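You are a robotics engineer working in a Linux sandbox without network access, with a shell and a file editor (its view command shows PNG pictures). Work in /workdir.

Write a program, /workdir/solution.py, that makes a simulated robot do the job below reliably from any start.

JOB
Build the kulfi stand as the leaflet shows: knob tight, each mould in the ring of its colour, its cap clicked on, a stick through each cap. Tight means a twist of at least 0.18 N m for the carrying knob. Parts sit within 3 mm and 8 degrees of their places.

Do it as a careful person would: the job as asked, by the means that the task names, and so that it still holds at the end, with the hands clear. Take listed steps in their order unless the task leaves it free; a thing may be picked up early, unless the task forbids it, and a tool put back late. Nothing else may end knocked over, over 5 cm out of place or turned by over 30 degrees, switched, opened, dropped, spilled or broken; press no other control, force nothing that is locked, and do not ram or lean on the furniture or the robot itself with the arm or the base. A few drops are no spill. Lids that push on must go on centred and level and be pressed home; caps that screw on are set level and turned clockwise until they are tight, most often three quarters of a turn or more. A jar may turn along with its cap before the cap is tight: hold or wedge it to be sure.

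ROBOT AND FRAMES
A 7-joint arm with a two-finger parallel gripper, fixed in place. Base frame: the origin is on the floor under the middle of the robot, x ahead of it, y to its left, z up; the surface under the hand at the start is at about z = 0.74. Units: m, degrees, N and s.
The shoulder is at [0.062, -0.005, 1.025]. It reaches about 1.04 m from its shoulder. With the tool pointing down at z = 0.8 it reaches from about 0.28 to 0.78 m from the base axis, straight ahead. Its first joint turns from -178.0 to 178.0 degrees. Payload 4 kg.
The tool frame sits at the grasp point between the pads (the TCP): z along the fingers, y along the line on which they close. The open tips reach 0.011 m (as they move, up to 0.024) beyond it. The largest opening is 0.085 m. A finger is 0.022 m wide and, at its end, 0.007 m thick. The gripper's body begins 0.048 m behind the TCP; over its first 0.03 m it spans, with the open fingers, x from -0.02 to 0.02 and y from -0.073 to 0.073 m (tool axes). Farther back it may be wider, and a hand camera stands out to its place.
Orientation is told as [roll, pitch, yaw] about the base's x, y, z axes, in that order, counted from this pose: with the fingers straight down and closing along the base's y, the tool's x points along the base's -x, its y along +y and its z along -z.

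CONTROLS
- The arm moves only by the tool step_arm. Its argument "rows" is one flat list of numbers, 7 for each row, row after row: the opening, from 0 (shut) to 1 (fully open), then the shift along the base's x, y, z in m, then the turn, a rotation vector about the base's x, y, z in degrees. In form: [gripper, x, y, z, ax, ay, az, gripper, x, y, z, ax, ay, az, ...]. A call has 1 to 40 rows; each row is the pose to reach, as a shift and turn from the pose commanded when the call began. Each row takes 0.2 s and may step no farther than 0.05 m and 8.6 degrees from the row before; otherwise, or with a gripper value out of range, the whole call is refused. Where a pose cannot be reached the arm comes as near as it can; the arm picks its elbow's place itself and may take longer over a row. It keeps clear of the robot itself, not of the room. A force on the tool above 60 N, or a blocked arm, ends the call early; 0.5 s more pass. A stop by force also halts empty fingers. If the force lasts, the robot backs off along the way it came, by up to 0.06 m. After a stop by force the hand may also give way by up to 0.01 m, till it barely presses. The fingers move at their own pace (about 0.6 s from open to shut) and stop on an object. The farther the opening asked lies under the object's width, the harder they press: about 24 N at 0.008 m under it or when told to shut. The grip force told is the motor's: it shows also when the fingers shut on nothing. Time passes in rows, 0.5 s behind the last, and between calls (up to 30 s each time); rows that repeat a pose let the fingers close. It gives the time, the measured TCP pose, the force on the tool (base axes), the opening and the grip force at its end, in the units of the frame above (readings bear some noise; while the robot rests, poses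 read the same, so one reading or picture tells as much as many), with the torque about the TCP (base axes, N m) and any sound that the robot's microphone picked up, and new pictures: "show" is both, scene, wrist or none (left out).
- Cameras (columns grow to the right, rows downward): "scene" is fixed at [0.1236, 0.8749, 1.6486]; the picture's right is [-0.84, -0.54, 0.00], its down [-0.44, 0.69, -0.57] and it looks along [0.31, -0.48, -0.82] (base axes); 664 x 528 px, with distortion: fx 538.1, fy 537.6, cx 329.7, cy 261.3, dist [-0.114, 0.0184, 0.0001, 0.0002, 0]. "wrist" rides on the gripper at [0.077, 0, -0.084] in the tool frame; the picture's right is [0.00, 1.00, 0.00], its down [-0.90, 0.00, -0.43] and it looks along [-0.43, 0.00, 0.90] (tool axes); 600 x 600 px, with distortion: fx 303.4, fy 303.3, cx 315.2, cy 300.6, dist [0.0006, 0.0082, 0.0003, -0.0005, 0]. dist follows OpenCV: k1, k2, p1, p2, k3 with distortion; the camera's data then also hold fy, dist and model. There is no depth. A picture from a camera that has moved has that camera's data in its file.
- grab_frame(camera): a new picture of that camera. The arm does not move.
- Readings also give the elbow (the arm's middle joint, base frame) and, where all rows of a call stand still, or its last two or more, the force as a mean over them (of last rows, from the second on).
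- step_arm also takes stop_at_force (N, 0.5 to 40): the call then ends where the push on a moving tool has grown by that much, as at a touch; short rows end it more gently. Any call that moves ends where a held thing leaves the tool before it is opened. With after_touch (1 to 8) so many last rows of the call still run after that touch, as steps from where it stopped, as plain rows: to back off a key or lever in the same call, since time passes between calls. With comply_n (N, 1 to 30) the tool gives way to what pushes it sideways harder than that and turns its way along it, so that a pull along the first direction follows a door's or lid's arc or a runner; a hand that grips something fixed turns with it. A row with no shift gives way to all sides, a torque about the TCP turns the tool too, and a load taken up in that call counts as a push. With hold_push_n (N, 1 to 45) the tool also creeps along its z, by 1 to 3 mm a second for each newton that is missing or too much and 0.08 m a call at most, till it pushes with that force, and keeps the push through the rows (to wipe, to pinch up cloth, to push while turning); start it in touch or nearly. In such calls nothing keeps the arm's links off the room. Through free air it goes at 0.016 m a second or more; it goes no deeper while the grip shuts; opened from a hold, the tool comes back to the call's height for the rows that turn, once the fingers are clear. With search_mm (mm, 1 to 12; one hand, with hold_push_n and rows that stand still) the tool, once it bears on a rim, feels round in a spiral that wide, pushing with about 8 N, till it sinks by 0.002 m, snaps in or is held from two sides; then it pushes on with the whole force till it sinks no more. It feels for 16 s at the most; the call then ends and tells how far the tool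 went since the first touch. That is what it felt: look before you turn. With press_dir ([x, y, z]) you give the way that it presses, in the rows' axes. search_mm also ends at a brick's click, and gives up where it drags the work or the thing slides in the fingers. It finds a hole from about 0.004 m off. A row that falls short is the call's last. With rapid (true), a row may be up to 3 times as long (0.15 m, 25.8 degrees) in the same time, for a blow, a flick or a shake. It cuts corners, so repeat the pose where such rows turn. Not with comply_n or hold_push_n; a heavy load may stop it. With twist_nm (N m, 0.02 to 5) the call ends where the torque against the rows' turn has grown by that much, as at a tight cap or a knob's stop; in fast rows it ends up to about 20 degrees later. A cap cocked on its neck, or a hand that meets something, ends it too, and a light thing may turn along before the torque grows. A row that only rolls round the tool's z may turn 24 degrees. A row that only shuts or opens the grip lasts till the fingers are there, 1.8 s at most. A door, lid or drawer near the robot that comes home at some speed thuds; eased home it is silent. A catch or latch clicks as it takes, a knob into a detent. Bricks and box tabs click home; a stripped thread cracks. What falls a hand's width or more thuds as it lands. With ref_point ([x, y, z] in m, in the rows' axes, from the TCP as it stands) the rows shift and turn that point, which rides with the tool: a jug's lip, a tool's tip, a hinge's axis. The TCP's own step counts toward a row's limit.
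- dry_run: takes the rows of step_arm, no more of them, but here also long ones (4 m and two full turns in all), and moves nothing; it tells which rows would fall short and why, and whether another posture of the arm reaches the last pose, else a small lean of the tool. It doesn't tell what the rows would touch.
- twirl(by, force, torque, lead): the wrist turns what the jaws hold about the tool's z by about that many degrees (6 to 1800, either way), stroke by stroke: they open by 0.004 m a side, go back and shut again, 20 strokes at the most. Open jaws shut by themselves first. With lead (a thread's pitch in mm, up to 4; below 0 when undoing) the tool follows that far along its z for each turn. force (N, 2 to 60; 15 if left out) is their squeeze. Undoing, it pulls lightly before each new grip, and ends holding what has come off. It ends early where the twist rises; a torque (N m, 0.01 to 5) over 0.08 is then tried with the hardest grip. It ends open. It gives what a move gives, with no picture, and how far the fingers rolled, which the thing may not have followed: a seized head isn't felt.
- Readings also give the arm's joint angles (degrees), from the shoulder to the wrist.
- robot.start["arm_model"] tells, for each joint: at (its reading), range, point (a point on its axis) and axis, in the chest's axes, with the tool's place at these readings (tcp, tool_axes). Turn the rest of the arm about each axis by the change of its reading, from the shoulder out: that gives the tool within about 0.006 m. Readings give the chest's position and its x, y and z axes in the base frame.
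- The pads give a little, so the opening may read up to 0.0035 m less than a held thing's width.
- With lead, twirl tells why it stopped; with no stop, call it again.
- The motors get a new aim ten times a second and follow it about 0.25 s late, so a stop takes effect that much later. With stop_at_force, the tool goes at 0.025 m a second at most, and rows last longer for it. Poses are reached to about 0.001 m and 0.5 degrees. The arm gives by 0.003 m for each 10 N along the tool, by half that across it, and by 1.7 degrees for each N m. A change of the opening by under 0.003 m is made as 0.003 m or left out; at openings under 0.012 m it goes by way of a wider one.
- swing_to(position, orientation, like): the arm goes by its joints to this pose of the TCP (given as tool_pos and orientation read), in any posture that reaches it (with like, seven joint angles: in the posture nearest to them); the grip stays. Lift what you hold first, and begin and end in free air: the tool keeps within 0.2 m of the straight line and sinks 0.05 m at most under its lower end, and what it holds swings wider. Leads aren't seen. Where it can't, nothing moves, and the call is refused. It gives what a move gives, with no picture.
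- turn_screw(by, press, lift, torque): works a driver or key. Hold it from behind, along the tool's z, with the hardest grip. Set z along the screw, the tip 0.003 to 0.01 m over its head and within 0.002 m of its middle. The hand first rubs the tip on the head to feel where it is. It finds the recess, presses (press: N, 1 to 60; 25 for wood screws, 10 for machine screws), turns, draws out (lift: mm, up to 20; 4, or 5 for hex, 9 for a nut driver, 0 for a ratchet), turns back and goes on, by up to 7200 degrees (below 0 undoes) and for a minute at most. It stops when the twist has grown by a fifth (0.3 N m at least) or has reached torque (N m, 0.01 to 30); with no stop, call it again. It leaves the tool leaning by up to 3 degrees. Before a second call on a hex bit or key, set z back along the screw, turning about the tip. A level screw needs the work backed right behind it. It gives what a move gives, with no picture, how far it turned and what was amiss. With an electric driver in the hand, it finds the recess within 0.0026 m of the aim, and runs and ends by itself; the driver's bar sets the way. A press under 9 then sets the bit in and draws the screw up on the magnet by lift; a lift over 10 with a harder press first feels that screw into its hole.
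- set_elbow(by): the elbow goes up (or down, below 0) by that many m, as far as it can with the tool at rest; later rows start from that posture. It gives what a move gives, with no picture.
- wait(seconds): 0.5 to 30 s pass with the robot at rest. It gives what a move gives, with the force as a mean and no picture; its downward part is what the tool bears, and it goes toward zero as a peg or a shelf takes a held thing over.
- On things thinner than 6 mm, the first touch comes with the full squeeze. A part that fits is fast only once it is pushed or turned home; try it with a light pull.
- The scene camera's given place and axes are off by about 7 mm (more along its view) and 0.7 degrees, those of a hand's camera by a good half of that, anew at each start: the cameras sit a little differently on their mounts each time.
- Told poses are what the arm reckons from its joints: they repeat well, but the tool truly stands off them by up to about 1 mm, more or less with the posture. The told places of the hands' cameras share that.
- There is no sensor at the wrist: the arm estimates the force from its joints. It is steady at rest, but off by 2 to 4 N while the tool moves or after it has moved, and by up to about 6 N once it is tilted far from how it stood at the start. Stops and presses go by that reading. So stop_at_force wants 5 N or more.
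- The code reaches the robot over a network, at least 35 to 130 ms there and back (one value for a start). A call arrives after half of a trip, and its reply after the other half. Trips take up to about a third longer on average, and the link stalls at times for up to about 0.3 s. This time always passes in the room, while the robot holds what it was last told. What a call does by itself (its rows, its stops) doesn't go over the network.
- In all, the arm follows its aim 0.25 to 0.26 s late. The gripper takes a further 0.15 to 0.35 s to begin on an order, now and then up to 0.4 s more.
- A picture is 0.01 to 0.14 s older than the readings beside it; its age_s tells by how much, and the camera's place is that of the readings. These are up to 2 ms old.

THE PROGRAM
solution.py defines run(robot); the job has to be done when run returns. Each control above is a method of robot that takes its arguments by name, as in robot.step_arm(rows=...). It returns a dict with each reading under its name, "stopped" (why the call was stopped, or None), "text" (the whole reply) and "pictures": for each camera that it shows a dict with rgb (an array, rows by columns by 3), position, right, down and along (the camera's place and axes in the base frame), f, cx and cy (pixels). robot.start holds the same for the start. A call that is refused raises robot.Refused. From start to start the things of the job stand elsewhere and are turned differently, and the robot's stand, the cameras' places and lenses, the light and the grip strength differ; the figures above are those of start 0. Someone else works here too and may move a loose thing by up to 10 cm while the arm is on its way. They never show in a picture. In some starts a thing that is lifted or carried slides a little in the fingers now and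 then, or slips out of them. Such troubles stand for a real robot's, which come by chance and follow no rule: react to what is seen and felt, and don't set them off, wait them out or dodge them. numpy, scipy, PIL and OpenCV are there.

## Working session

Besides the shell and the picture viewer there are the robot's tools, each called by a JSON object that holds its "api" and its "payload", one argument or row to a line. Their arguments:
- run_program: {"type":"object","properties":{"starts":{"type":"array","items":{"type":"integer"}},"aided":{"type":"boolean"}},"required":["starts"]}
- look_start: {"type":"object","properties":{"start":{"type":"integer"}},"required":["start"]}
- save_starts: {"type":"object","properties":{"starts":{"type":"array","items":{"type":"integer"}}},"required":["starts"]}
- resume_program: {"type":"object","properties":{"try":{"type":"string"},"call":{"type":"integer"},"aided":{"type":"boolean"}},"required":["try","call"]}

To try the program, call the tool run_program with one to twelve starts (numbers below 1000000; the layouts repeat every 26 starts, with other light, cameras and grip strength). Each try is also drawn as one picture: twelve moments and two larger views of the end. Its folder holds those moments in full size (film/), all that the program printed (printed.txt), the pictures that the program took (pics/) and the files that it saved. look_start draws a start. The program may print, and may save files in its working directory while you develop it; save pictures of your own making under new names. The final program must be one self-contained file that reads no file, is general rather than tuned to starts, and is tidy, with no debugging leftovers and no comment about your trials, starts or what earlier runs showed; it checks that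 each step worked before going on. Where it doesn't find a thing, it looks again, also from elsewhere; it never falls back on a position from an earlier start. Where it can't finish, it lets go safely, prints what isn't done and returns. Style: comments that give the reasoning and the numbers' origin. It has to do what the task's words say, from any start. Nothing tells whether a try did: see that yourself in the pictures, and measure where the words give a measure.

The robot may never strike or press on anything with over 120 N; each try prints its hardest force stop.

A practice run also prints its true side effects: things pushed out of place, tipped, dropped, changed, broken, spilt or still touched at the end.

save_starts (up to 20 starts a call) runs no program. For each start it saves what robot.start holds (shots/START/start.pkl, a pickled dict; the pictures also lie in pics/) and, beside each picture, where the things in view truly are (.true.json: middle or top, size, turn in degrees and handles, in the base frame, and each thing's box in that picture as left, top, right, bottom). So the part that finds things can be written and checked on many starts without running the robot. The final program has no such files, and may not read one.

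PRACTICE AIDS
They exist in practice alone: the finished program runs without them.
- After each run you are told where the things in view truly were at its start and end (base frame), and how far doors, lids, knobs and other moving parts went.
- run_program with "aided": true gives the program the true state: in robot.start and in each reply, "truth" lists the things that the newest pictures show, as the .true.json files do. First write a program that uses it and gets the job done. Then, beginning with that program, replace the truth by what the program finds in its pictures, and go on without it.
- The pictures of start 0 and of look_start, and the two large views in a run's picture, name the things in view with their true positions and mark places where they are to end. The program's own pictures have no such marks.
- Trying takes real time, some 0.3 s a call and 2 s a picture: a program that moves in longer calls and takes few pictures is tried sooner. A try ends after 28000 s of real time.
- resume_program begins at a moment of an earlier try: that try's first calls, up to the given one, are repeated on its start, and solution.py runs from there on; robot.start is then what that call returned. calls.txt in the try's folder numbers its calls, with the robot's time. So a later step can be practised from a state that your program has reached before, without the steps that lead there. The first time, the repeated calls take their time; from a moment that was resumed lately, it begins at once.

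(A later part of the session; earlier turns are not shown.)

```bash
cd /workdir && cat src/70_plan*
```

```text
# ---------------------------------------------------------------- choosing grasps and ways

# Where the pads may bear, in mm: from and to what height, how far to the side of the axis, the width there,
# and the height that they have to stay above to clear the part itself and its neighbours in the stand.
Zone = collections.namedtuple("Zone", "low high side width limit")
ZONES = {STAND: [Zone(80, 118, 3, 9.8, 88)], DISH: [Zone(5, 18, 12, 28, 6.9)], PLATE: [Zone(5, 18.8, 3, 25.6, 6.3)],
         SPACER: [Zone(1, 42, 3, 17.6, 14)], KNOB: [Zone(17, 29, 3, 33, -40)],
         MOULD: [Zone(44, 71, 3, 41, 54), Zone(44, 71, 3, 41, 60), Zone(44, 53, 3, 41, 0), Zone(6, 18, 3, 32, -20)],
         CAP: [Zone(1, 11, 3, 47.6, -40), Zone(12, 19, 3, 14.6, 12.8)],
         STICK: [Zone(85, 124, 2, 5.4, 96), Zone(85, 124, 2, 5.4, 109), Zone(50, 75, 2, 5.4, 0),
                 Zone(72, 97, 2, 5.4, 0)]}
SLANTS = sorted({sign * slant for sign in (1, -1) for slant in (0, 4, 8, 12, 16, *np.arange(22.5, 181, 7.5))})
LEAST_ROOM = 1 * MM
MOST_LEAN = 69  # of the tool; beyond that the gripper's plug meets the table before the fingers do
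AWKWARD = 6.0  # the cost of a move from which on a new grip is worth its while; an easy one costs 1 to 3
HEMMED_IN = 10.0  # the cost from which on the stand is first moved away from a part
HOVER = 8 * MM  # how far above its first gate a part is lined up
REST_RISE = 30 * MM  # how far a part comes straight down on to the table
LET_GO = 8 * MM  # how much wider than a part the fingers open to leave it

# tool is the tool's pose in the part's frame, way is where the hand comes from, start and goal are the part's poses.
Move = collections.namedtuple("Move", "cost tool width opening way start goal", defaults=[None] * 6)
NO_MOVE = Move(np.inf)


@functools.cache
def pad_places(zone, slant):
    """For a tool slanted against the part's axis: places of the TCP in the part's xz plane, the length of the
    pads' bearing (mm) at each, and the pad's points from the TCP."""
    across, back = (values.ravel() for values in np.meshgrid(np.arange(-10.5, 11), np.arange(0.0, 37)))
    inside = np.hypot(np.maximum(np.abs(across) - 7.5, 0), np.maximum(3 - back, 0)) <= 3.2  # rounded corners
    across, back, tip = across[inside], back[inside], fingertip(zone.width * MM) / MM
    axes = tool_axes(0, slant)
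    pad = np.c_[across, 0 * across, tip - back] @ axes.T
    worth = (1 - 0.4 * (across / 11) ** 2) * np.exp(-((back - 10) / 25) ** 2)  # best a little behind the tip
    places = np.array([(side, 0, height) for side in np.arange(-12, 13)
                       for height in np.arange(zone.low - 12, zone.high + 12, 0.5)]) - tip * axes[:, 2]
    places = places[places[:, 2] + pad[:, 2].min() >= zone.limit]
    bearing = np.array([np.clip(np.minimum(height - zone.low, zone.high - height), 0, 1)
                        * np.maximum(1 - np.abs(side) / zone.side, 0) @ worth / zone.side
                        for side, _, height in ((place + pad).T for place in places)])
    return places[bearing > 3] * MM, bearing[bearing > 3], pad * MM


def grasps(part, suits=lambda zone, slant, bearing: True):
    """Ways to hold the part where it lies; the pads close across its axis, on a line that is about level.

    Each is the tool's pose in the part's frame, the width, and the (cost, pose) that the part may count as having.
    """
    found = collections.defaultdict(list)
    floor = max(apply(part.pose, part.shape.surface)[:, 2].min(), TABLE_Z - MM)
    # As deep as the floor allows, and less deep, for where something low is in the way. A stick may jut out.
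    levels = [floor + lift * MM for lift in (1.3, 4, 11.3, 30)] + [TABLE_Z + 2 * MM] * (part.shape is STICK)
    spins = np.arange(0, 360, {DISH: 90, STICK: 15 if part.tilt < 45 else 7.5}.get(part.shape, 15))
    for start, zone, spin, slant in itertools.product(same_poses(part), ZONES[part.shape], spins, SLANTS):
        frame = start @ pose(axes=turn(Z, spin))
        up = frame[2, :3]
        if abs(up[1]) > 0.45 or angle_between(tool_axes(0, slant)[:, 2], -up) > MOST_LEAN:
            continue
        places, bearing, pad = pad_places(zone, slant)
        lowest = frame[2, 3] + places @ up + (pad @ up).min() - abs(up[1]) * (zone.width / 2 + 10) * MM
        cost = abs(slant) / 45 + 2 * abs(up[1])
        for usable in (bearing * (lowest > level) for level in levels):
            if usable.any():
                starts = found[zone, slant, usable.argmax(), spin * part.shape.keyed]
                if not starts or starts[-1][1] is not frame and starts[-1][1] is not start:
                    starts.append((cost + 8 / usable.max(), start if part.shape.keyed else frame))
    for (zone, slant, place, spin), starts in found.items():
        tcp, bearing = (values[place] for values in pad_places(zone, slant)[:2])
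        if suits(zone, slant, bearing):
            yield pose(axes=turn(Z, spin)) @ pose(tcp, tool_axes(0, slant)), zone.width * MM, starts


def pinches(part):
    """A cap that is on its edge can also be held like a coin, by its faces; 13 mm in, the tips are near its neck."""
    if part.shape is CAP and 25 < part.tilt < 155:
        starts, width = [part.pose @ pose(axes=turn(Z, spin)) for spin in range(0, 360, 10)], 11.5 * MM
        for roll, depth in itertools.product((-90, 90), (5.5, 9, 13)):
            tool = pose([CAP.radius - depth * MM + fingertip(width), 0, width / 2], tool_axes(0, -90) @ turn(Z, roll))
            yield tool, width, [(2 + 12 / depth, start) for start in starts]


def same_poses(part):
    """A round part's pose with its y axis level. If its ends are alike, any that is not below may be its top."""
    if part.shape.keyed:
        return [part.pose]
    axes = [part.pose[:3, 2]]
    if part.shape in (STICK, SPACER):
        axes = [axis for axis in (axes[0], -axes[0]) if axis[2] > -0.5]
    sides = [unit(cross(Z, axis)) if abs(axis[2]) < 0.999 else unit(cross(axis, X)) for axis in axes]
    return [pose(part.middle - part.shape.height / 2 * axis, np.array([cross(side, axis), side, axis]).T)
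            for axis, side in zip(axes, sides)]


def cost_of(option):
    return option[0]


def cheapest(options, surcharge, limit):
    """Of sorted (cost, pose) options, the one that costs least with its surcharge, which is slow to work out."""
    best = np.inf, None
    for cost, frame in options:
        if cost >= min(limit, best[0]):
            break
        best = min(best, (cost + surcharge(frame), frame), key=cost_of)
    return best


class Planner:
    def __init__(self, scene, kin):
        self.scene, self.kin = scene, kin
        self.misses = np.zeros((0, 3))  # where the fingertips were meant to be in grips that failed

    def note_attempt(self, tool, opening):
        """It counts as a miss unless it is struck out again."""
        self.misses = np.vstack([self.misses, apply(tool, hand_at(opening).tips)])

    def strike_attempt(self):
        self.misses = self.misses[:-2]

    def doubt(self, tool, opening):
        """What it costs that a grip is like one that failed, which tells of something there that is not known."""
        return 2 * np.exp(-(norm(apply(tool, hand_at(opening).tips)[:, None] - self.misses) / (12 * MM)) ** 2).sum()

    def strain(self, tool, rise, leeway=0):
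        """What it costs the arm to work at a pose and that far straight above it; infinite if it cannot."""
        lean = angle_between(tool[:3, 2], -Z)
        if lean > MOST_LEAN + leeway:
            return np.inf
        margin = min(self.kin.margin(tool), self.kin.margin(shifted(tool, rise * Z)))
        if margin < -leeway:
            return np.inf
        return max(12 - margin, 0) / 25 + (self.kin.joints(tool)[6] / 160) ** 4 + lean / 150

    @staticmethod
    def crowding(room, tool, widths, rise, leeway=0, way=Z):
        """What it costs that things are near the hand there, and on its straight way there."""
        least = min(room.of_hand(tool, width) for width in widths) + leeway
        for height in np.arange(15 * MM, rise, 15 * MM):
            if least >= LEAST_ROOM:
                least = min(least, room.of_hand(shifted(tool, height * way), max(widths)) + leeway)
        return np.inf if least < LEAST_ROOM else 6 * MM / least - 6 * MM / FAR

    def best_move(self, part, grips, goals, rise):
        """The cheapest way to take the part to one of the goals, which are (cost, pose), coming down by rise."""
        at_start, at_goal = Room(self.scene, [part], part), Room(self.scene, [part])
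        options, best = [], NO_MOVE
        for tool, width, starts in grips:
            picks = sorted(((cost + self.strain(start @ tool, 45 * MM), start) for cost, start in starts), key=cost_of)
            if np.isfinite(picks[0][0]) and goals:
                places = sorted(((cost + self.strain(goal @ tool, rise), goal) for cost, goal in goals), key=cost_of)
                options.append((picks[0][0] + places[0][0], tool, width, picks, places))

        def picking(start):
            """The hand comes straight down or, where something overhangs, along its fingers."""
            at, choices = start @ tool, []
            for cost, opening in ((0, width + 14 * MM), (0.4, width + 6 * MM)):
                for more, way in ((0, Z), (2, -at[:3, 2])):
                    crowding = self.crowding(at_start, at, (width + 2 * MM, opening), 60 * MM, way=way)
                    choices.append((crowding + cost + more + self.doubt(at, opening), opening, way))
                    if crowding < 2:
                        break
            return min(choices, key=cost_of)

        def placing(goal):
            return self.crowding(at_goal, goal @ tool, (width, width + LET_GO), rise)

        for least, tool, width, picks, places in sorted(options, key=cost_of):
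            if least < best.cost:
                place_cost, goal = cheapest(places, placing, best.cost - picks[0][0])
                pick_cost, start = cheapest(picks, lambda start: picking(start)[0], min(best.cost, 99) - place_cost)
                if pick_cost + place_cost < best.cost:
                    best = Move(pick_cost + place_cost, tool, width, *picking(start)[1:], start, goal)
        return best

    def best_goal(self, held, width, goals, rise):
        """The cheapest of the goals for a part as it is held, or None. The leeway is for a grip off its plan."""
        room, tool = Room(self.scene), inverse(held.pose)

        def placing(goal):
            return self.crowding(room, shifted(goal @ tool, 2 * MM * Z), (width, width + LET_GO), rise, 1 * MM)

        places = sorted(((cost + self.strain(goal @ tool, rise, 3), goal) for cost, goal in goals), key=cost_of)
        return cheapest(places, placing, 99)[1]

    def seats(self, part):
        spins = range(0, 360, 90 if part.shape.keyed else 10)
        seats = [(0, seat_of(part) @ pose(axes=turn(Z, spin))) for spin in spins]
        if part.shape is PLATE:  # as the leaflet shows it: the blue and green rings at the back
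            seats = [(1.5 * (seat[:3, 0] @ self.scene.area.frame[:3, 0] < 0.707), seat) for _, seat in seats]
        return seats

    def ledges(self, stick):
        """Places where a stick juts out 40 mm over a board's edge, costed by the slanted grip that is to follow.

        On a flat floor, slanted pads would get it only by their corners, between which it swivels at a touch.
        """
        grid, room, rests = self.scene.ground.grid, Room(self.scene, [stick]), []
        depth, nearest = ndimage.distance_transform_edt(grid[..., 2] == BOARD_Z, return_indices=True)
        spots, beyond = grid[depth == 5], grid[tuple(nearest)][depth == 5]
        corner = ndimage.maximum_filter(depth, 15)[depth == 5] < 11.5  # there the outline is least certain
        for index in strongest(spots, 1.0 - corner, 40, 0.03):
            lie = (pose(spots[index] + STICK.radius * Z, turn(Z, heading(beyond[index] - spots[index])) @ turn(Y, 90))
                   @ pose(-STICK.middle))
            if not corner[index] and room.of_part(STICK, shifted(lie, 12 * MM * Z)) > 11 * MM:
                tool = lie @ pose([-14 * MM, 0, 118 * MM], tool_axes(180, -52.5))
                cost = self.strain(tool, 45 * MM) + self.crowding(room, tool, [20 * MM], 60 * MM)
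                rests += [(cost + self.doubt(tool, 20 * MM), lie @ pose(axes=turn(Z, roll))) for roll in (0, 180)]
        return rests

    def rests(self, part):
        """Places on free table, for a new grip. What is laid down points sideways, to leave both ends in reach."""
        if part.shape is STICK:
            return self.ledges(part)
        ground, shape = self.scene.ground, part.shape
        free = ground.bare & ~ground.under(self.scene.others(part))
        space = (ndimage.distance_transform_edt(np.pad(free, 1))[1:-1, 1:-1] * CELL - shape.bound).ravel()
        spots = ground.grid.reshape(-1, 3)
        behind_edge = np.cumsum(np.maximum.accumulate(ground.bare), axis=0).ravel() * CELL  # things can roll
        merit = (np.minimum(space, 0.10) - 0.4 * np.abs(norm(spots[:, :2] - self.kin.shoulder[:2]) - 0.52)
                 + 0.5 * np.minimum(behind_edge, 0.2) - 0.06 * norm(spots - part.middle) - (space < 20 * MM))
        ways, rests = [(0, 0, 0, range(0, 180, 20))], []
        if shape is CAP:
            # The hand cannot turn it right over, and on its edge it does not stay. But let go with a tilt of under
            # 67 degrees, where its middle is over its rim, it tips upright; a few mm of lift make room for the camera.
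            ways += [(*way, range(0, 360, 15))
                     for way in ((2, 30, 1), (3, 45, 1), (4, 57, 5), (6, 57, 15), (15, 180, 0))]
        elif part.tilt > 60 and not shape.keyed:  # a mould lies on its taper
            ways.append((4, 77.6 if shape is MOULD else 90, 0, (-120, -105, -90, -75, 75, 90, 105, 120)))
        for cost, tilt, lift, spins in ways:
            axes = turn(Y, tilt)
            lie = pose(np.r_[-(axes @ shape.middle)[:2], lift * MM - (shape.surface @ axes[2]).min()], axes)
            rests += [(cost + 10 * (merit.max() - merit[index]),
                       pose(spots[index], turn(Z, self.kin.azimuth(spots[index]) + spin))
                       @ lie @ pose(axes=turn(Z, roll)))
                      for index in strongest(spots, merit, 4, 0.1) for spin in spins for roll in (0, 180)]
        return rests

    def to_seat(self, part):
        def suits(zone, slant, bearing):
            if part.shape is STICK:  # at other slants the camera sees it from the side, or the pads hide its tip
                return zone.limit > 0 and bearing > 8 and -55 < slant < 20
            # The knob is turned, and a cap is pressed home by its top, in the grip that sets it on.
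            return part.shape not in (KNOB, CAP) or abs(slant) < 25 and zone.low > 10

        return self.best_move(part, grasps(part, suits), self.seats(part), part.gates[0] + HOVER)

    def next_move(self, part):
        """The move to the part's seat or, if there is no good one, to a rest; and whether it is the former."""
        direct = self.to_seat(part)
        if direct.cost > AWKWARD and not stands_in_holder(part):
            move = self.best_move(part, [*grasps(part), *pinches(part)], self.rests(part), REST_RISE)
            onward = self.to_seat(part.at(move.goal)).cost if move.cost < np.inf and move.goal[2, 2] > 0.9 else 0
            if max(move.cost, onward) < direct.cost - 1:
                return move, False
        return direct, True

    def way_for_stand(self, part):
        """The shift of the stand over free table that gives most room to a part beside it; None if none would help."""
        scene, here, stay = self.scene, self.scene.stand.pose[:3, 3], np.zeros(3)
        room, points = Room(scene, [part, *scene.built]), apply(part.pose, part.shape.surface)
        walls = KDTree(np.vstack([room.things, room.boards])[:, :2])

        def distances(shift):
            return norm((points - here - shift)[:, :2])

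        def gaps(shift):
            return np.array([walls.query((here + shift)[:2])[0], distances(shift).min()]) - STAND.radius

        def free(shift):  # what it all but touches now, it may pass as closely
            return norm(scene.put_aside + shift) < 0.15 and all(gaps(shift) > np.minimum(gaps(stay), 10 * MM) - 2 * MM)

        def merit(shift):  # at 0.17 m from the post the hand has all the room it needs; at 0.55 m the arm works best
            return (np.minimum(distances(shift), 0.17).mean() - 0.1 * norm(shift)
                    - 0.2 * abs(self.kin.radius(here + shift) - 0.55))

        best = max((shift for way in range(0, 360, 5)
                    for shift in itertools.takewhile(free, np.outer(np.arange(0.01, 0.15, 0.01), towards(way)))),
                   key=merit, default=stay)
        return best if merit(best) > merit(stay) + 5 * MM and distances(stay).mean() > STAND.radius else None

    def stand_grip(self, handle, shift):
        """The tool's pose, in the stand's frame, in which to carry the stand by this part of it; or None."""
        zone, room, options = ZONES[handle.shape][0], Room(self.scene, [handle]), []
        for spin, slant in itertools.product(range(0, 360, 15), range(-24, 25, 8)):
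            places, bearing, _ = pad_places(zone, slant)
            tool = handle.pose @ pose(axes=turn(Z, spin)) @ pose(places[bearing.argmax()], tool_axes(0, slant))
            cost = self.strain(tool, 45 * MM) + self.strain(shifted(tool, shift), 45 * MM)
            options.append((cost + abs(tool[:3, 0] @ unit(shift)), tool))  # between the pads it could swivel
        cost, tool = cheapest(sorted(options, key=cost_of),
                              lambda tool: self.crowding(room, tool, [(zone.width + 14) * MM], 45 * MM), 99)
        return inverse(self.scene.stand.pose) @ tool if cost < np.inf else None

    def column(self, tool, height, step=0.02):
        rises = np.linspace(0, height - tool[2, 3], int((height - tool[2, 3]) / step) + 2)[1:]
        return [tool] + [self.kin.drawn_in(shifted(tool, rise * Z)) for rise in rises]

    def way_out(self, start, room_at):
        """The shortest way, in small steps, from under the plate or the knob to where the hand can go straight up."""
        def free(tool):
            return self.kin.margin(tool) > least_margin and all(room_at(tool) >= need)

        least_margin, need = min(-6, self.kin.margin(start) - 3), np.minimum(room_at(start) - 1.5 * MM, LEAST_ROOM)
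        ways, seen = [((0, 0, 0), [start])], {(0, 0, 0)}
        for cell, way in ways:
            if all(map(free, self.column(way[-1], way[-1][2, 3] + 0.07, 8 * MM))):
                return way
            for onward in map(tuple, np.add(cell, list(itertools.product((0, -1, 1), (0, -1, 1), (1, 0))))):
                tool = shifted(start, 7 * MM * np.array(onward))
                if onward not in seen and len(seen) < 1500 and free(tool):
                    ways.append((onward, way + [tool]))
                seen.add(onward)
        return [start]

    def route(self, start, end, room_at):
        """Up, round and down, no higher than it takes to pass all with room to spare: the way up, and the rest."""
        def passes(poses, need, leaving=False):
            return all(self.kin.margin(tool) > least_margin and room_at(tool, leaving).min() >= need for tool in poses)

        least_margin = min(-6, self.kin.margin(start) - 3, self.kin.margin(end) - 3)
        tight = [min(room.min() - 1.5 * MM, LEAST_ROOM) for room in (room_at(start, True), room_at(end))]
        aside = self.way_out(start, lambda tool: room_at(tool, True))
        lowest = max(aside[-1][2, 3], end[2, 3])
        for need, detour in ((18 * MM, False), (18 * MM, True), (8 * MM, False), (8 * MM, True)):
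            for height in np.arange(lowest, max(lowest, 1.1) + 0.05, 0.015):
                up, down = aside[:-1] + self.column(aside[-1], height), self.column(end, height)
                stops = [up[-1], down[-1]]
                if detour:  # in front of the boards, fingers down
                    stops[1:1] = [self.kin.from_polar([self.kin.azimuth(tool[:3, 3]), 0.45, height, 0, 0, 0, 0])
                                  for tool in stops]
                across = [tool for a, b in zip(stops, stops[1:]) for tool in self.kin.arc(a, b)]
                if (passes(across[::3], need) and passes(up[-1:] + across, need) and passes(across[:5], need, True)
                        and passes(up[1:], tight[0], True) and passes(down[1:], tight[1])):
                    return up, across + down[::-1]  # the corner's pose comes twice, or the arm's lag would cut it
        raise Setback("there is no free way for the hand")
```

```bash
cd /workdir && cat src/90_build.py | head -330
```

```text
# ---------------------------------------------------------------- handling a part

TOUCH = 7.0  # N; the force reading is off by up to 4 N while the arm moves
NUDGE = 12.0  # N; gets a part past the rubbing of a close fit
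STAND_WEIGHT = 13.0  # N, with dish and plate
SQUEEZE = 10 * MM  # the opening asked lies this far under a part's width; the full force comes at 8 mm


class Handler(Scout):
    """Picks parts up, keeps track of them in the fingers and sets them down."""

    def __init__(self, robot):
        super().__init__(robot)
        self.grip_width = None
        self.gripped = None  # the held part's pose when it was taken, or when it was last seen to have slid
        self.taken_at = None  # the tool's pose then

    def approach(self, part, move):
        """Takes two close looks on the way to the grip, the last with the fingertips just short of the part.

        Returns the tool's pose for the grip as it has to be after these looks, and how far from it the tool stands.
        """
        tool, opening = move.start @ move.tool, move.opening
        scene, views, relative = self.scene, [], inverse(part.pose) @ tool
        tips = (apply(tool, hand_at(opening).corners[:2]) @ move.way).min()
        clear = min((apply(part.pose, part.shape.surface) @ move.way).max() - tips + 5 * MM, 45 * MM)
        self.planner.note_attempt(tool, opening)
        for height in (clear + 55 * MM, clear):
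            target = self.kin.drawn_in(shifted(part.pose @ relative, height * move.way))
            if views:
                self.arm.line(target, 0.02)
            else:
                self.travel(target, opening)
            views.append(self.look())
            scene.close_fit(part, views)
            scene.confirm(self.view)
            if any(place is not None for place in scene.lost.values()):
                self.planner.strike_attempt()
                raise Setback("something has been moved")
        return part.pose @ relative, clear

    def take(self, part, move):
        arm, scene = self.arm, self.scene
        target, clear = self.approach(part, move)
        if (gap(target, move.start @ move.tool)[1] > 2
                and Room(scene, [part]).of_hand(shifted(target, 2 * MM * Z), move.opening) < 0):
            raise Setback(f"the {part.name} lies otherwise than the grip was planned for")
        way_in = [shifted(target, height * move.way) for height in (clear, 4 * MM, 2 * MM, 0)]
        arm.through(way_in, 4 * MM, stop_at_force=TOUCH)
        log('at grasp', part, target)
        if gap(arm.tool, target)[0] > 3.5 * MM:
            arm.line(self.kin.drawn_in(shifted(arm.aim, clear * move.way)), 0.01)
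            scene.lose(part)
            raise Setback(f"the fingers met something on the way to the {part.name}")
        if part.shape is STICK and part.tilt > 80:
            # The tips have to get below its middle, 2.7 mm up. The camera is too coarse for that: feel for the floor.
            arm.line(shifted(target, -5 * MM * Z), 1 * MM, stop_at_force=TOUCH)
            arm.line(shifted(arm.tool, -0.5 * MM * Z))
        self.held = part.at(inverse(arm.tool) @ target @ inverse(move.tool))
        self.gripped, self.grip_width, self.taken_at, part.pose = self.held.pose, move.width, arm.tool, None
        self.squeeze()
        log('closed', part)

    def lift(self, part, straight):
        arm, start, room = self.arm, self.arm.aim, Room(self.scene)
        way = [shifted(start, 2 * MM * Z)]
        if not straight:
            way = self.planner.way_out(way[0], lambda tool: room.of_both(tool, self.grip_width, self.held))
        way += [self.kin.drawn_in(shifted(way[-1], height * MM * Z)) for height in (4, 12, 24, 38)]
        log('lift', len(way) - 5, (way[-5] - start)[:3, 3] / MM)
        for _ in range(2):  # a part may stick a little, but the stand must not come along
            if arm.through(way, stop_at_force=STAND_WEIGHT - 3):
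                break
            way = way[np.argmin([gap(tool, arm.tool)[0] for tool in way[:-1]]) + 1:] + way[-1:]
        else:
            arm.line(start, stop_at_force=TOUCH)
            self.let_go(part)
            self.scene.lose(part)
            raise Setback(f"the {part.name} is caught")
        self.check_grip()
        self.planner.strike_attempt()

    def squeeze(self):
        self.arm.grip(self.grip_width - SQUEEZE)
        self.check_grip()

    def holding(self):
        """The opening reads up to 3.5 mm less than a held part's width."""
        return self.held is not None and -3.9 * MM < self.arm.width - self.grip_width < 4 * MM

    def check_grip(self):
        if not self.holding():
            raise Setback(f"the {self.held.name} is not in the fingers")

    def sight_held(self):
        """Measures where the part sits in the fingers. It can slide and swivel, but not leave the pads' plane."""
        view = self.look()
        self.check_grip()
        part = self.held.at(view.tool @ self.gripped)
        axes = part.pose[:3, :3] @ turn(Z, heading(part.pose[:3, :3].T @ view.tool[:3, 1]) - 90)
        spin = {DISH: 0.3, PLATE: 2}.get(part.shape, 0)  # the pads square the dish's boss
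        pivot = apply(view.tool, (6 if part.shape is STICK else 15) * MM * Z)  # where the pads bear
        how = {"axes": axes, "pivot": pivot}
        if part.shape is STICK:
            by_its_top = norm(apply(self.gripped, STICK.height * Z)) < 20 * MM  # if not, it is only to be laid down
            for _ in range(2 * by_its_top):  # slide and swivel each shift the other's reading a little
                part = Fit(part, [view], (0, 0.5, 0, 0.7, 0, 0), **how).part
                part.pose = shifted(part.pose, stick_slide(part, view) * part.pose[:3, 2])
                part.pose = turned_about(part.pose, pivot, turn(view.tool[:3, 1], stick_swivel(part, view, pivot)))
            log('held', Fit(part, [view], (0, 0, 0, 0, 0, 0)))
        else:
            fit = track(part, [view], (1, 0.5, 0.4, 0.7, 1.5, spin), (3, 0.5, 4.5, 0.7, 7, 2 * spin), **how)
            if fit.support < 0.4 and not part.shape.keyed:  # a touch can swivel a round part far
                swung = max((Fit(part.at(turned_about(part.pose, pivot, turn(view.tool[:3, 1], angle))), [view],
                                 (3, 0.5, 3, 0.7, 7, 0), wide=True, **how) for angle in range(-100, 101, 20)),
                            key=lambda other: other.support * (other.seen > 0.3))
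                fit = swung if swung.support > max(fit.support + 0.2, 0.5) else fit
            log('held', fit)
            part = fit.part
        self.held.pose = inverse(view.tool) @ part.pose
        distance, angle = gap(self.held.pose, self.gripped)
        if distance > 5 * MM or angle > 5:
            self.gripped = self.held.pose
        view.hidden_by = [part]
        return view

    def recheck_held(self):
        """The same on the way to a goal. After a slide the hand needs another pose, and maybe another side, there."""
        before, view = self.gripped, self.sight_held()
        if self.gripped is not before:
            raise Setback(f"the {self.held.name} has slid in the fingers")
        return view

    def lower(self, goal, stop, slow, force=TOUCH):
        """Lowers the tool to stop above goal, slowly round the heights in slow. Returns the height that it got to."""
        heights = [self.arm.aim[2, 3] - goal[2, 3]]
        while heights[-1] > stop:  # a stop comes 0.25 s late: at 1 mm a row that adds 4 N
            step = np.clip(np.abs(heights[-1] - np.array(slow)).min() - 3 * MM, 1 * MM, 5 * MM)
            heights.append(max(heights[-1] - step, stop))
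        self.arm.through([shifted(goal, height * Z) for height in heights], 5 * MM, stop_at_force=force)
        log('lowered', stop / MM, (self.arm.tool[:3, 3] - goal[:3, 3]) / MM)
        self.check_grip()
        return self.arm.tool[2, 3] - goal[2, 3]

    def let_go(self, part):
        """Opens, and draws the fingertips up past the part's top."""
        arm = self.arm
        arm.ease()
        part.pose, self.held = arm.tool @ self.held.pose, None
        arm.grip(self.grip_width + LET_GO)
        if part.shape is CAP and abs(arm.tool[:3, 1] @ part.pose[:3, 2]) > 0.7:  # a pinched cap leans on a finger
            arm.line(arm.aim @ pose(-20 * MM * Z), 4 * MM)
        tips = apply(arm.tool, hand_at(self.grip_width).corners[:2])[..., 2].min()
        arm.rise(max(apply(part.pose, part.shape.surface)[:, 2].max() - tips + 25 * MM, 0))

    def put_down(self, part):
        """Sets the held part on free table or, failing that, where it came from."""
        rests = self.planner.rests(self.held.at(self.taken_at @ self.held.pose))
        for drop in (0, 5 * MM, 10 * MM):  # if it has slid up between the fingers, they come down before it does
            raised = [(cost, shifted(rest, drop * Z)) for cost, rest in rests]
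            if (goal := self.planner.best_goal(self.held, self.grip_width, raised, REST_RISE)) is not None:
                break
        else:
            goal = self.taken_at @ self.held.pose
        self.travel(shifted(goal @ inverse(self.held.pose), REST_RISE * Z))
        self.recheck_held()
        target = goal @ inverse(self.held.pose)
        self.arm.line(shifted(target, 15 * MM * Z))
        tipping = part.shape is CAP and 10 < part.at(goal).tilt < 90
        # Pressed on a board's edge, a stick would be levered out of the fingers.
        self.lower(target, 0 if tipping else -1.5 * MM if part.shape is STICK else -4 * MM, [0])
        self.let_go(part)
        part.pose = goal
        if tipping or drop:
            self.scene.lose(part)

    def carry_stand(self, shift):
        """Shifts the stand, just clear of the table, by its post or its knob. By the loose spacer it is slid along."""
        arm, scene = self.arm, self.scene
        handle = [part for part in scene.built if part.shape in (STAND, SPACER, KNOB)][-1]
        tool, width = self.planner.stand_grip(handle, shift), ZONES[handle.shape][0].width * MM
        if tool is None:
            raise Setback("there is no way to grip the stand")
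        self.travel(shifted(scene.stand.pose @ tool, 55 * MM * Z), width + 14 * MM)
        scene.follow_stand([self.look()])
        start, scene.home = scene.stand.pose @ tool, scene.stand.pose[:3, 3] - scene.put_aside
        if arm.through([shifted(start, 50 * MM * Z), start], 4 * MM, stop_at_force=TOUCH):
            arm.grip(width - SQUEEZE)
            log('text', 'stand gripped', (arm.tool - start)[:3, 3] / MM)
            if arm.rise(12 * MM, 2 * MM):
                log('text', 'stand lifted', (arm.tool - start)[:3, 3] / MM)
                arm.line(shifted(arm.aim, shift), 5 * MM, stop_at_force=STAND_WEIGHT + TOUCH)
            log('text', 'stand carried', (arm.tool - start)[:3, 3] / MM, shift / MM)
            shift = (arm.tool - start)[:3, 3] * [1, 1, 0]
            arm.line(shifted(start, shift), 1.5 * MM, stop_at_force=STAND_WEIGHT + TOUCH)
            log('text', 'stand down', (arm.tool - start)[:3, 3] / MM)
            arm.ease()
            arm.grip(width + 14 * MM)
            scene.move_built(pose(shift))
        arm.rise(55 * MM)
        scene.follow_stand([self.look()])


# ---------------------------------------------------------------- the job

TIGHT = 0.18  # N m, as the job asks
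TRIES = 10  # for each part
PITCH = 1.25 * MM  # of the post's thread, M8
ENTERED = 2.3 * MM  # how far the knob or a cap has to be past its gate before it is turned or pressed


class Builder(Handler):

    def __init__(self, robot):
        super().__init__(robot)
        self.fastened = set()  # what has been pushed, pressed or screwed home
        self.goes = 0  # how often the held part may still be offered to its seat in this grip

    def vantage(self, hover, carrier):
        """A pose near the hover from which the held part hides little of its carrier."""
        back = -unit((hover[:3, :3] @ (self.mount.true[:3, 3] - self.held.middle)) * [1, 1, 0])
        room, sights = Room(self.scene), []
        for offset in (0, 0.03, 0.06, 0.09, 0.11):
            view = copy.copy(self.view)
            tool = self.kin.drawn_in(shifted(hover, 22 * MM * Z + offset * back))
            view.told, view.width, view.maps = tool @ self.mount.told, self.grip_width, {}
            view.masked, view.hidden_by = [], self.carried(tool)
            edges = apply(carrier.pose, carrier.shape.edges(apply(inverse(carrier.pose), view.eye))[0])
            if offset == 0 or room.of_both(tool, self.grip_width, self.held).min() > 10 * MM:
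                sights.append((offset - min(in_sight(view, edges).mean(), 0.55), tool))
        return min(sights, key=cost_of)[1]

    def beside_hole(self, hover):
        """A pose near a stick's hover, from which its tip shows against the plain top of the cap."""
        room, sight = Room(self.scene), hover[:3, :3] @ (self.held.pose - self.mount.true)[:3, 3]
        beyond = 28 * MM * (sight / -sight[2] + Z)  # where the line of sight past the tip meets that top
        raised = shifted(hover, 12 * MM * Z + 10 * MM * unit(beyond) - beyond)
        return max((self.kin.drawn_in(shifted(raised, side * MM * hover[:3, 1])) for side in (-14, 14)),
                   key=lambda tool: room.of_both(tool, self.grip_width, self.held).sum())

    def insert(self, part, spin):
        """Lines the held part up over its carrier and lowers it past each gate in turn."""
        arm, scene, views, bias = self.arm, self.scene, [], np.zeros(3)
        stick, hover = part.shape is STICK, part.gates[0] + HOVER

        def goal(height=0.0, twist=0):
            seat = seat_of(part) @ spin @ pose(axes=turn(Z, twist))
            return shifted(seat @ inverse(self.held.pose), bias + height * Z)

        def sight():
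            if stick:
                self.travel(self.beside_hole(goal(hover)))
            views.append(self.recheck_held())
            scene.follow_stand(views)
            if part.shape in (CAP, STICK):
                scene.follow_mould(part.carrier.carrier if stick else part.carrier, views)

        if not stick:
            self.travel(self.vantage(goal(hover), part.carrier))
            sight()
            self.travel(goal(hover))
        sight()
        for gate, stop in zip(part.gates, [*(part.gates[1:] + 4 * MM), (-9 if stick else -5) * MM]):
            entered = {KNOB: gate - ENTERED, CAP: gate - ENTERED, STICK: 15 * MM}
            past = entered.get(part.shape, max(stop + 2.5 * MM, 4.5 * MM))  # a higher stop means that it has caught
            lowest = stop + 1.5 * MM if stick else -np.inf  # a stick that meets no bottom is not in the mould
            for way in (0, -1, 1):
                target = goal(0, 3 * way * part.shape.keyed)
                if stick:  # its tip is least certain along the camera's sight
                    target = shifted(target, 2 * MM * way * cross(target[:3, 1], -Z))
                if any(lowest < self.lower(target, stop, [gate, 0], force) < past for force in (TOUCH, NUDGE)):
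                    break
                if not stick:  # which would only swivel
                    arm.stay(3, hold_push_n=8, search_mm=4, press_dir=[0, 0, -1])
                    felt = (arm.tool - target)[:3, 3] * [1, 1, 0]
                    log('searched', felt / MM, (arm.tool - target)[2, 3] / MM)
                    arm.ease()
                    if self.lower(shifted(target, felt), stop, [gate, 0]) < past:
                        bias += felt
                        break
                arm.rise(goal(gate + 5 * MM)[2, 3] - arm.aim[2, 3])
                views.clear()
                sight()
            else:
                self.goes -= 2
                if part.shape in (CAP, STICK):
                    self.inspect()
                raise Setback(f"the {part.name} does not go in")

    def tighten(self, part):
        """Screws the knob down in strokes about the post's axis, to which the hand may be slanted. Returns its twist.

        The torque reading wanders by 0.15 N m while the arm moves, so a stop by it proves nothing. What counts is its
        drop as the fingers open after a stroke: under 0.1 N m for a loose knob, scattered by 0.1 N m for a firm one.
        The pads slip, or the stand turns along, before the thread comes to harm.
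        """
        arm, room, start = self.arm, Room(self.scene), self.arm.tool
        axis = apply(start, self.held.middle * [1, 0, 1])
        way_down = max((start @ self.held.pose - seat_of(part))[2, 3], 0)

        def tool_at(angle, turned, push=0.0):
            sunk = min(turned / 360 * PITCH, way_down) + push * arm.GIVE
            return shifted(turned_about(start, axis, turn(Z, angle)), -sunk * Z)

        def free(angle):
            return (self.kin.margin(tool_at(angle, 0)) > -3
                    and room.of_hand(tool_at(angle, np.inf), self.grip_width + LET_GO) > 3 * MM)

        end, begin = ([0, *itertools.takewhile(free, range(step, 41 * step, step))][-1] for step in (-8, 8))
        angle, turned, twists = 0, 0, []
        while begin - end >= 32 and turned < 360 * (way_down / PITCH + 3) and len(twists) < 10:
            if angle - end < (8 if twists else 32):
                arm.grip(self.grip_width + LET_GO)
                arm.through([tool_at(back, turned) for back in range(angle, begin + 1, 8)], swing=8.2)
                angle = begin
            self.squeeze()
            if not twists:  # while it is loose, as far as the wrist goes
                stroke = range(angle, end, -8)
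                arm.through([tool_at(on, turned + angle - on, 2) for on in stroke], swing=8.2, twist_nm=0.2)
                reached = min(stroke, key=lambda on: gap(tool_at(on, 0), arm.tool)[1])
                angle, turned = reached, turned + angle - reached
            # A slow last bit; the push holds the stand against turning along.
            arm.through([tool_at(on, turned, 4) for on in (angle, angle - 8, angle - 8)], swing=3)
            angle, turned, wound = angle - 8, turned + 8, arm.torque[2]
            arm.grip(self.grip_width + LET_GO)
            twists.append(wound - arm.torque[2])
            log('text', 'stroke', turned, angle, round(twists[-1], 2))
            arm.line(tool_at(angle, turned))
            if np.mean(twists) < 0.1:
                twists.clear()
```

```bash
cd /workdir && cat src/90_build.py | tail -n +331; cat src/80_look.py
```

```text
            if len(twists) >= 4 and np.mean(twists[-4:]) > TIGHT + 0.05:
                return np.mean(twists[-4:])
        return np.mean(twists[2:]) if len(twists) >= 8 else 0.0

    def press(self, clicks):
        """Presses a cap down, 4 N harder each time, until there is one more click. Returns whether it is home.

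        A push fit takes 45 N at most, so one that bears more in silence had clicked before, or is seen to sit askew.
        """
        arm, start = self.arm, self.arm.tool
        for _ in range(16):
            if arm.clicks > clicks or arm.force[2] > 48:
                break
            drift = (arm.tool - start)[:3, 3] * [1, 1, 0]  # the loaded arm yields outwards, which would tip the mould
            if not arm.line(shifted(arm.aim, -4 * arm.GIVE * Z - drift), 1.5 * MM):
                break
        log('text', 'pressed', (self.arm.tool - self.arm.aim)[:3, 3] / MM)
        return arm.clicks > clicks or arm.force[2] > 48

    def straighten(self, cap):
        """Stands a tipped mould upright in its ring again by its cap, turned as far as gives the hand room."""
        scene, now = self.scene, self.arm.tool @ self.held.pose
        sticks = [part for part in scene.loose() if part.carrier is cap and norm(part.middle - now[:3, 3]) < 10 * MM]
        cap.carrier.pose = seat_of(cap.carrier)
        for stick in sticks:
            stick.pose = seat_of(cap) @ stick.seat
        seats = [(gap(seat, now)[1] / 10, seat) for _, seat in self.planner.seats(cap)]
        seat = self.planner.best_goal(self.held, self.grip_width, seats, 5 * MM)
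        if seat is not None:
            target = seat @ inverse(self.held.pose)
            if self.arm.line(shifted(target, 5 * MM * Z), 2 * MM, swing=3, stop_at_force=NUDGE):
                self.lower(target, -5 * MM, [0])
        self.let_go(cap)
        cap.pose = seat_of(cap)
        scene.built += [cap, *sticks]
        self.inspect()

    def advance(self, part):
        """Brings the part one move nearer to being in its place."""
        scene, planner, clicks = self.scene, self.planner, self.arm.clicks
        if self.held is None:
            move, final = planner.next_move(part)
            log('move', part, move, final)
            tipped = part in self.fastened and part.carrier.tilt > 5
            stray = not (part.shape.keyed or stands_in_holder(part) or is_set_on(part) or tipped)
            shift = planner.way_for_stand(part) if move.cost > HEMMED_IN and stray and part in scene.checked else None
            if shift is not None:
                scene.lose(part)  # it may roll once the stand is gone
                self.carry_stand(shift)
                return
            if move is NO_MOVE:
                scene.lose(part)
                raise Setback(f"there was no way to grip the {part.name}")
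            started = part.shape in (KNOB, CAP) and is_set_on(part)  # lifting it might lift what it is on
            self.take(part, move)
            if tipped:
                self.straighten(part)
                return
            if started:
                self.finish(part, np.eye(4), clicks)
                return
            self.lift(part, straight=not stray)
            self.goes = 5 * final
        else:
            self.sight_held()
        self.goes -= 1
        seat = None
        if self.goes >= 0 and part.carrier in scene.built:
            seat = planner.best_goal(self.held, self.grip_width, planner.seats(part), part.gates[0] + HOVER)
        if seat is None:
            self.put_down(part)
            return
        spin = inverse(seat_of(part)) @ seat
        self.insert(part, spin)
        self.finish(part, spin, clicks)

    def finish(self, part, spin, clicks):
        """Fastens a part that has been set on, lets it go and looks at it."""
        scene = self.scene
        if part.shape is KNOB and (twist := self.tighten(part)) > TIGHT:
            print(f"The knob is tightened to {twist:.2f} N m.")
            self.fastened.add(part)
        elif part.shape is CAP and self.press(clicks):
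            self.fastened.add(part)
        self.let_go(part)
        part.pose = seat_of(part) @ spin
        views = [self.look()]
        scene.follow_stand(views, [part])
        if part.shape is CAP and part in self.fastened:  # the press has also squared the mould in its ring
            part.carrier.pose = seat_of(part.carrier)
            part.pose = seat_of(part)
            scene.follow_mould(part.carrier, views, [part])
        scene.check_placed(part, views)

    def in_place(self, part):
        return (part.pose is not None and part.carrier in self.scene.built and off_seat(part) < 3 * MM and part.tilt < 8
                and (part in self.fastened or part.shape not in (KNOB, CAP)))

    def recover(self, part):
        """After a setback: a part that is no longer gripped as planned is let go, and counts as lost."""
        if self.held is not None:
            self.arm.grip(self.grip_width - SQUEEZE)
            if not self.holding():
                self.grip_width = max(self.grip_width, self.arm.width)
                self.let_go(part)
                self.scene.lose(part)

    def part_in_hand(self):
        return next(part for part in self.scene.parts if part.name == self.held.name)

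    def next_part(self, tries, most):
        """The part in the hand, or else the leaflet's next; of a kind, far places come first, while there is room."""
        scene = self.scene
        if self.held is not None:
            return self.part_in_hand() if tries[self.part_in_hand()] < most + 4 else None
        ready = [part for before, part in zip(scene.parts, scene.parts[1:])
                 if part not in scene.built and tries[part] < most
                 and (before if part.carrier is scene.stand else part.carrier) in scene.built]
        return max((part for part in ready if part.shape is ready[0].shape),
                   key=lambda part: self.kin.radius(seat_of(part)[:3, 3]) + 0.01 * bool(tries[part]) - tries[part] // 4,
                   default=None)

    def assemble(self, most):
        scene, tries = self.scene, collections.Counter()
        while part := self.next_part(tries, most):
            tries[part] += 1
            try:
                self.look_around(part)
                if part in scene.lost:
                    tries[part] += 3
                elif not self.in_place(part):
                    self.advance(part)
                if self.in_place(part) and part not in scene.built:
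                    scene.built.append(part)
                    scene.checked.clear()
            except Setback as setback:
                log('SETBACK', str(setback))
                print(f"Setback with the {part.name}: {setback}.")
                self.recover(part)
        for _ in range(3):
            if self.held is None and norm(scene.put_aside) > 20 * MM:
                with contextlib.suppress(Setback):
                    self.look_around(scene.stand)
                    self.carry_stand(-scene.put_aside)

    def inspect(self):
        """Looks at the work from all sides, for a touch can tip a mould in its ring or catch a stick."""
        scene = self.scene
        views = self.circle(scene.stand.middle, 0.07 * (self.held is None))[0]
        scene.follow_stand(views)
        for part in [part for part in scene.built if part.shape in (MOULD, CAP, STICK)]:
            scene.built.remove(part)
            if part.shape is MOULD:
                scene.follow_mould(part, views, tipped=True)
            elif part.shape is STICK:
                part.pose = part.carrier.pose @ part.seat
                scene.check_placed(part, views)
            if self.in_place(part) or any(cap.carrier is part for cap in self.fastened):  # it is righted by its cap
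                scene.built.append(part)

    def build(self):
        self.find_area()
        self.survey()
        self.look_around(self.scene.stand)
        log('surveyed')
        self.assemble(TRIES)
        log('final look')
        self.inspect()
        self.assemble(TRIES // 2)

    def stand_back(self):
        """Sets down anything that is still held, and takes the hand away from the work."""
        if self.held is not None:
            part = self.part_in_hand()
            try:
                self.put_down(part)
            except Setback:
                self.recover(part)
            if self.held is not None:
                self.arm.rise(TABLE_Z - self.arm.aim[2, 3], 3 * MM, stop_at_force=TOUCH)
                self.let_go(part)
        for _ in range(3):  # a move also ends early when a part that has clung to a pad comes off
            with contextlib.suppress(Setback):
                self.travel(self.rest_pose())
                break


def run(robot):
    builder = Builder(robot)
    for step in (builder.build, builder.stand_back):
        try:
            step()
        except Exception as trouble:  # whatever it is, the hand still has to let go and come away
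            log('exc')
            print(f"Stopped: {trouble!r}.")
    undone = [part.name for part in builder.scene.parts if part not in builder.scene.built]
    print(f"Not done: {', '.join(undone)}." if undone else "The kulfi stand is built.")
# ---------------------------------------------------------------- going about and looking

# Viewpoints 0.3 m above the work area: the camera's place (x, y), what it looks at (x, y) and the hand's roll.
# The rolls differ so that calibration can tell the mount's error from the parts' places.
TOUR = (((-0.12, -0.46), (0.05, -0.42), -60), ((-0.12, -0.26), (0.05, -0.22), 60), ((-0.12, -0.06), (0.05, -0.04), -70),
        ((-0.12, 0.14), (0.05, 0.12), 75), ((-0.14, 0.36), (0.0, 0.32), -60), ((0.08, 0.33), (-0.02, 0.33), 0),
        ((0.08, 0.1), (0.01, 0.1), -60), ((0.08, -0.1), (0.01, -0.12), 60), ((0.08, -0.28), (0.01, -0.29), 0),
        ((0.08, -0.46), (0.01, -0.44), -40))
OUTER_TOUR = (*(((0.1, y), (0.25, y), 0) for y in (-0.25, -0.4, -0.55)), ((0.0, -0.6), (0.0, -0.62), 0),
              *(((-0.22, y), (-0.28, y), 0) for y in (-0.6, -0.4, -0.2, 0.0, 0.2, 0.4, 0.55)),
              ((-0.05, 0.55), (0.05, 0.55), 0), ((0.02, 0.42), (0.15, 0.5), 0))
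CIRCLE = tuple((eye, (0, 0), 0) for eye in ((-0.11, -0.1), (0.02, -0.05), (0.02, 0.05), (-0.11, 0.1)))


class Scout:
    """Takes the hand from place to place past all that is known, and keeps the scene up to date."""

    def __init__(self, robot):
        self.arm, self.mount, self.scene = Arm(robot), Mount(), Scene()
        self.kin = self.arm.kin
        self.planner = Planner(self.scene, self.kin)
        self.held = None  # the part in the fingers, with its pose in the tool's frame
        self.view = View(robot.start["pictures"]["wrist"], self.mount, self.arm.width)
        self.mount.note(self.arm.tool, self.view.told)

    def look(self):
        self.arm.stay(show="wrist")  # one row at rest outlasts the picture's age
        self.view = View(self.arm.reply["pictures"]["wrist"], self.mount, round(self.arm.width, 3))
        self.mount.note(self.arm.tool, self.view.told)
        return self.view

    def carried(self, tool):
        return [] if self.held is None else [self.held.at(tool @ self.held.pose)]

    def travel(self, target, opening=None):
        """Goes to a pose; any new opening is made once the hand has come up."""
        room, width = Room(self.scene), round(self.arm.width, 3)

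        def room_at(tool, leaving=False):
            return room.of_both(tool, width if leaving else opening or width, self.held)

        if self.arm.astray():
            log('astray')
            self.arm.through(self.planner.route(self.arm.tool, self.rest_pose(), room_at)[0])
            self.arm.swing(self.rest_pose())
        up, onward = self.planner.route(self.arm.tool, target, room_at)
        if gap(self.arm.tool, up[-1])[0] < 2 * MM or self.arm.through(up):
            self.arm.opening = opening or self.arm.opening
            self.arm.through(onward)
        distance, angle = gap(self.arm.tool, target)
        if distance > 1.6 * MM or angle > 0.9:  # in free air the arm does better, so aim has lost track
            log('aim off', distance / MM, angle)
            self.arm.aim = self.arm.tool
        if distance > 8 * MM or angle > 4:
            raise Setback(f"the arm stopped short ({self.arm.reply['stopped']})")

    def viewpoint(self, eye, target, roll):
        """The tool's pose for a picture of target from as near to eye, and as nearly so rolled, as the arm can."""
        clear_middle = unit([-0.17 if self.held is None else 0.15, 0, 1])  # of what the hand leaves of the picture
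        azimuth = self.kin.azimuth(eye)
        for out, share in sorted(itertools.product(np.arange(-0.45, 0.3, 0.01), (1, 0.8, 0.6, 0.3, 0)),
                                 key=lambda choice: abs(choice[0]) - 0.1 * choice[1]):
            place, axes = eye + out * towards(azimuth), tool_axes(azimuth + share * roll)
            axes = shortest_turn(axes @ clear_middle, unit(target - place)) @ axes
            tool = pose(place - axes @ self.mount.true[:3, 3], axes)
            if self.kin.margin(tool) > 2 and abs(self.kin.joints(tool)[4]) < 80:
                return tool
        return None

    def tour(self, frame, stops):
        views, room = [], Room(self.scene)
        height, opening = (0.3, Arm.FULL_OPENING) if self.held is None else (0.33 + self.held.shape.height, None)
        for eye, target, roll in stops:
            tool = self.viewpoint(apply(frame, [*eye, height]), apply(frame, [*target, 0]), roll)
            if tool is not None and room.of_hand(tool, Arm.FULL_OPENING) >= FAR:
                self.travel(tool, opening)
                views.append(self.look())
                self.view.masked = self.carried(self.view.tool)
        return views

    def rest_pose(self):
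        """Fingers down, in front of the boards and well above the finished stand."""
        return self.kin.from_polar([self.kin.azimuth(self.arm.tool[:3, 3]), 0.48, TABLE_Z + 0.29, 0, 0, 0, 0])

    def find_area(self):
        """Takes up the arm's working posture and finds the boards, by looking round if the fixed camera misses one."""
        self.arm.swing(self.rest_pose())
        area = work_area([View(self.arm.robot.start["pictures"]["scene"])], self.kin)
        if area is None or not 0.3 < area.half[1] < 0.45:  # together the boards span 0.75 m
            views = self.tour(pose([*self.kin.shoulder[:2], TABLE_Z + 0.1]),
                              [(0.5 * towards(way)[:2], 0.58 * towards(way)[:2], 0) for way in range(-120, 121, 24)])
            self.mount.grey = table_grey(views)
            area = work_area(views, self.kin)
        if area is None:
            raise Setback("the boards with the parts were not found")
        self.scene.area = area

    def survey(self):
        """The first look at everything, which also calibrates the camera."""
        scene = self.scene
        views = self.tour(scene.area.frame, TOUR)
        calibrate_by_hand(views)
        self.mount.grey = table_grey(views)
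        scene.area = work_area(views, self.kin) or scene.area
        large = [part for part in scene.parts if part.shape in (STAND, DISH, PLATE, MOULD)]
        scene.locate(large, views, scene.area.grown(0.2))
        calibrate_by_parts(views, scene.others())
        scene.locate([part for part in scene.parts if part.pose is None or part in large], views, scene.area.grown(0.2))
        scene.map_ground(views)
        self.search()
        scene.first_views = views
        for view in views:
            view.maps.clear()

    def search(self):
        """Looks all over the table for the parts that are lost, and checks the others."""
        scene, views = self.scene, []
        for stops in (TOUR, OUTER_TOUR):
            if scene.lost:
                views += self.tour(scene.area.frame, stops)
                scene.update(views, scene.area.grown(0.3))
                scene.map_ground(views)

    def circle(self, place, height=0.0):
        """Views of a place on the table, or that high above it, from four sides; and the region that they cover."""
        frame = pose([*place[:2], TABLE_Z + height], turn(Z, self.kin.azimuth(place)))
        return self.tour(frame, CIRCLE), Region(frame, (0.16, 0.16))

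    def look_around(self, wanted):
        """Looks for the lost parts near where they were, and everywhere if the wanted one or the stand is not there."""
        scene = self.scene
        for part, place in list(scene.lost.items()):
            if part in scene.lost and place is not None:
                log('around', part.name)
                scene.lost[part] = None
                scene.update(*self.circle(place))
                wanted = part if part in scene.lost else wanted
        if wanted in scene.lost or scene.stand in scene.lost:
            self.search()
        if scene.stand in scene.lost:
            raise Setback("the stand was not found")
```

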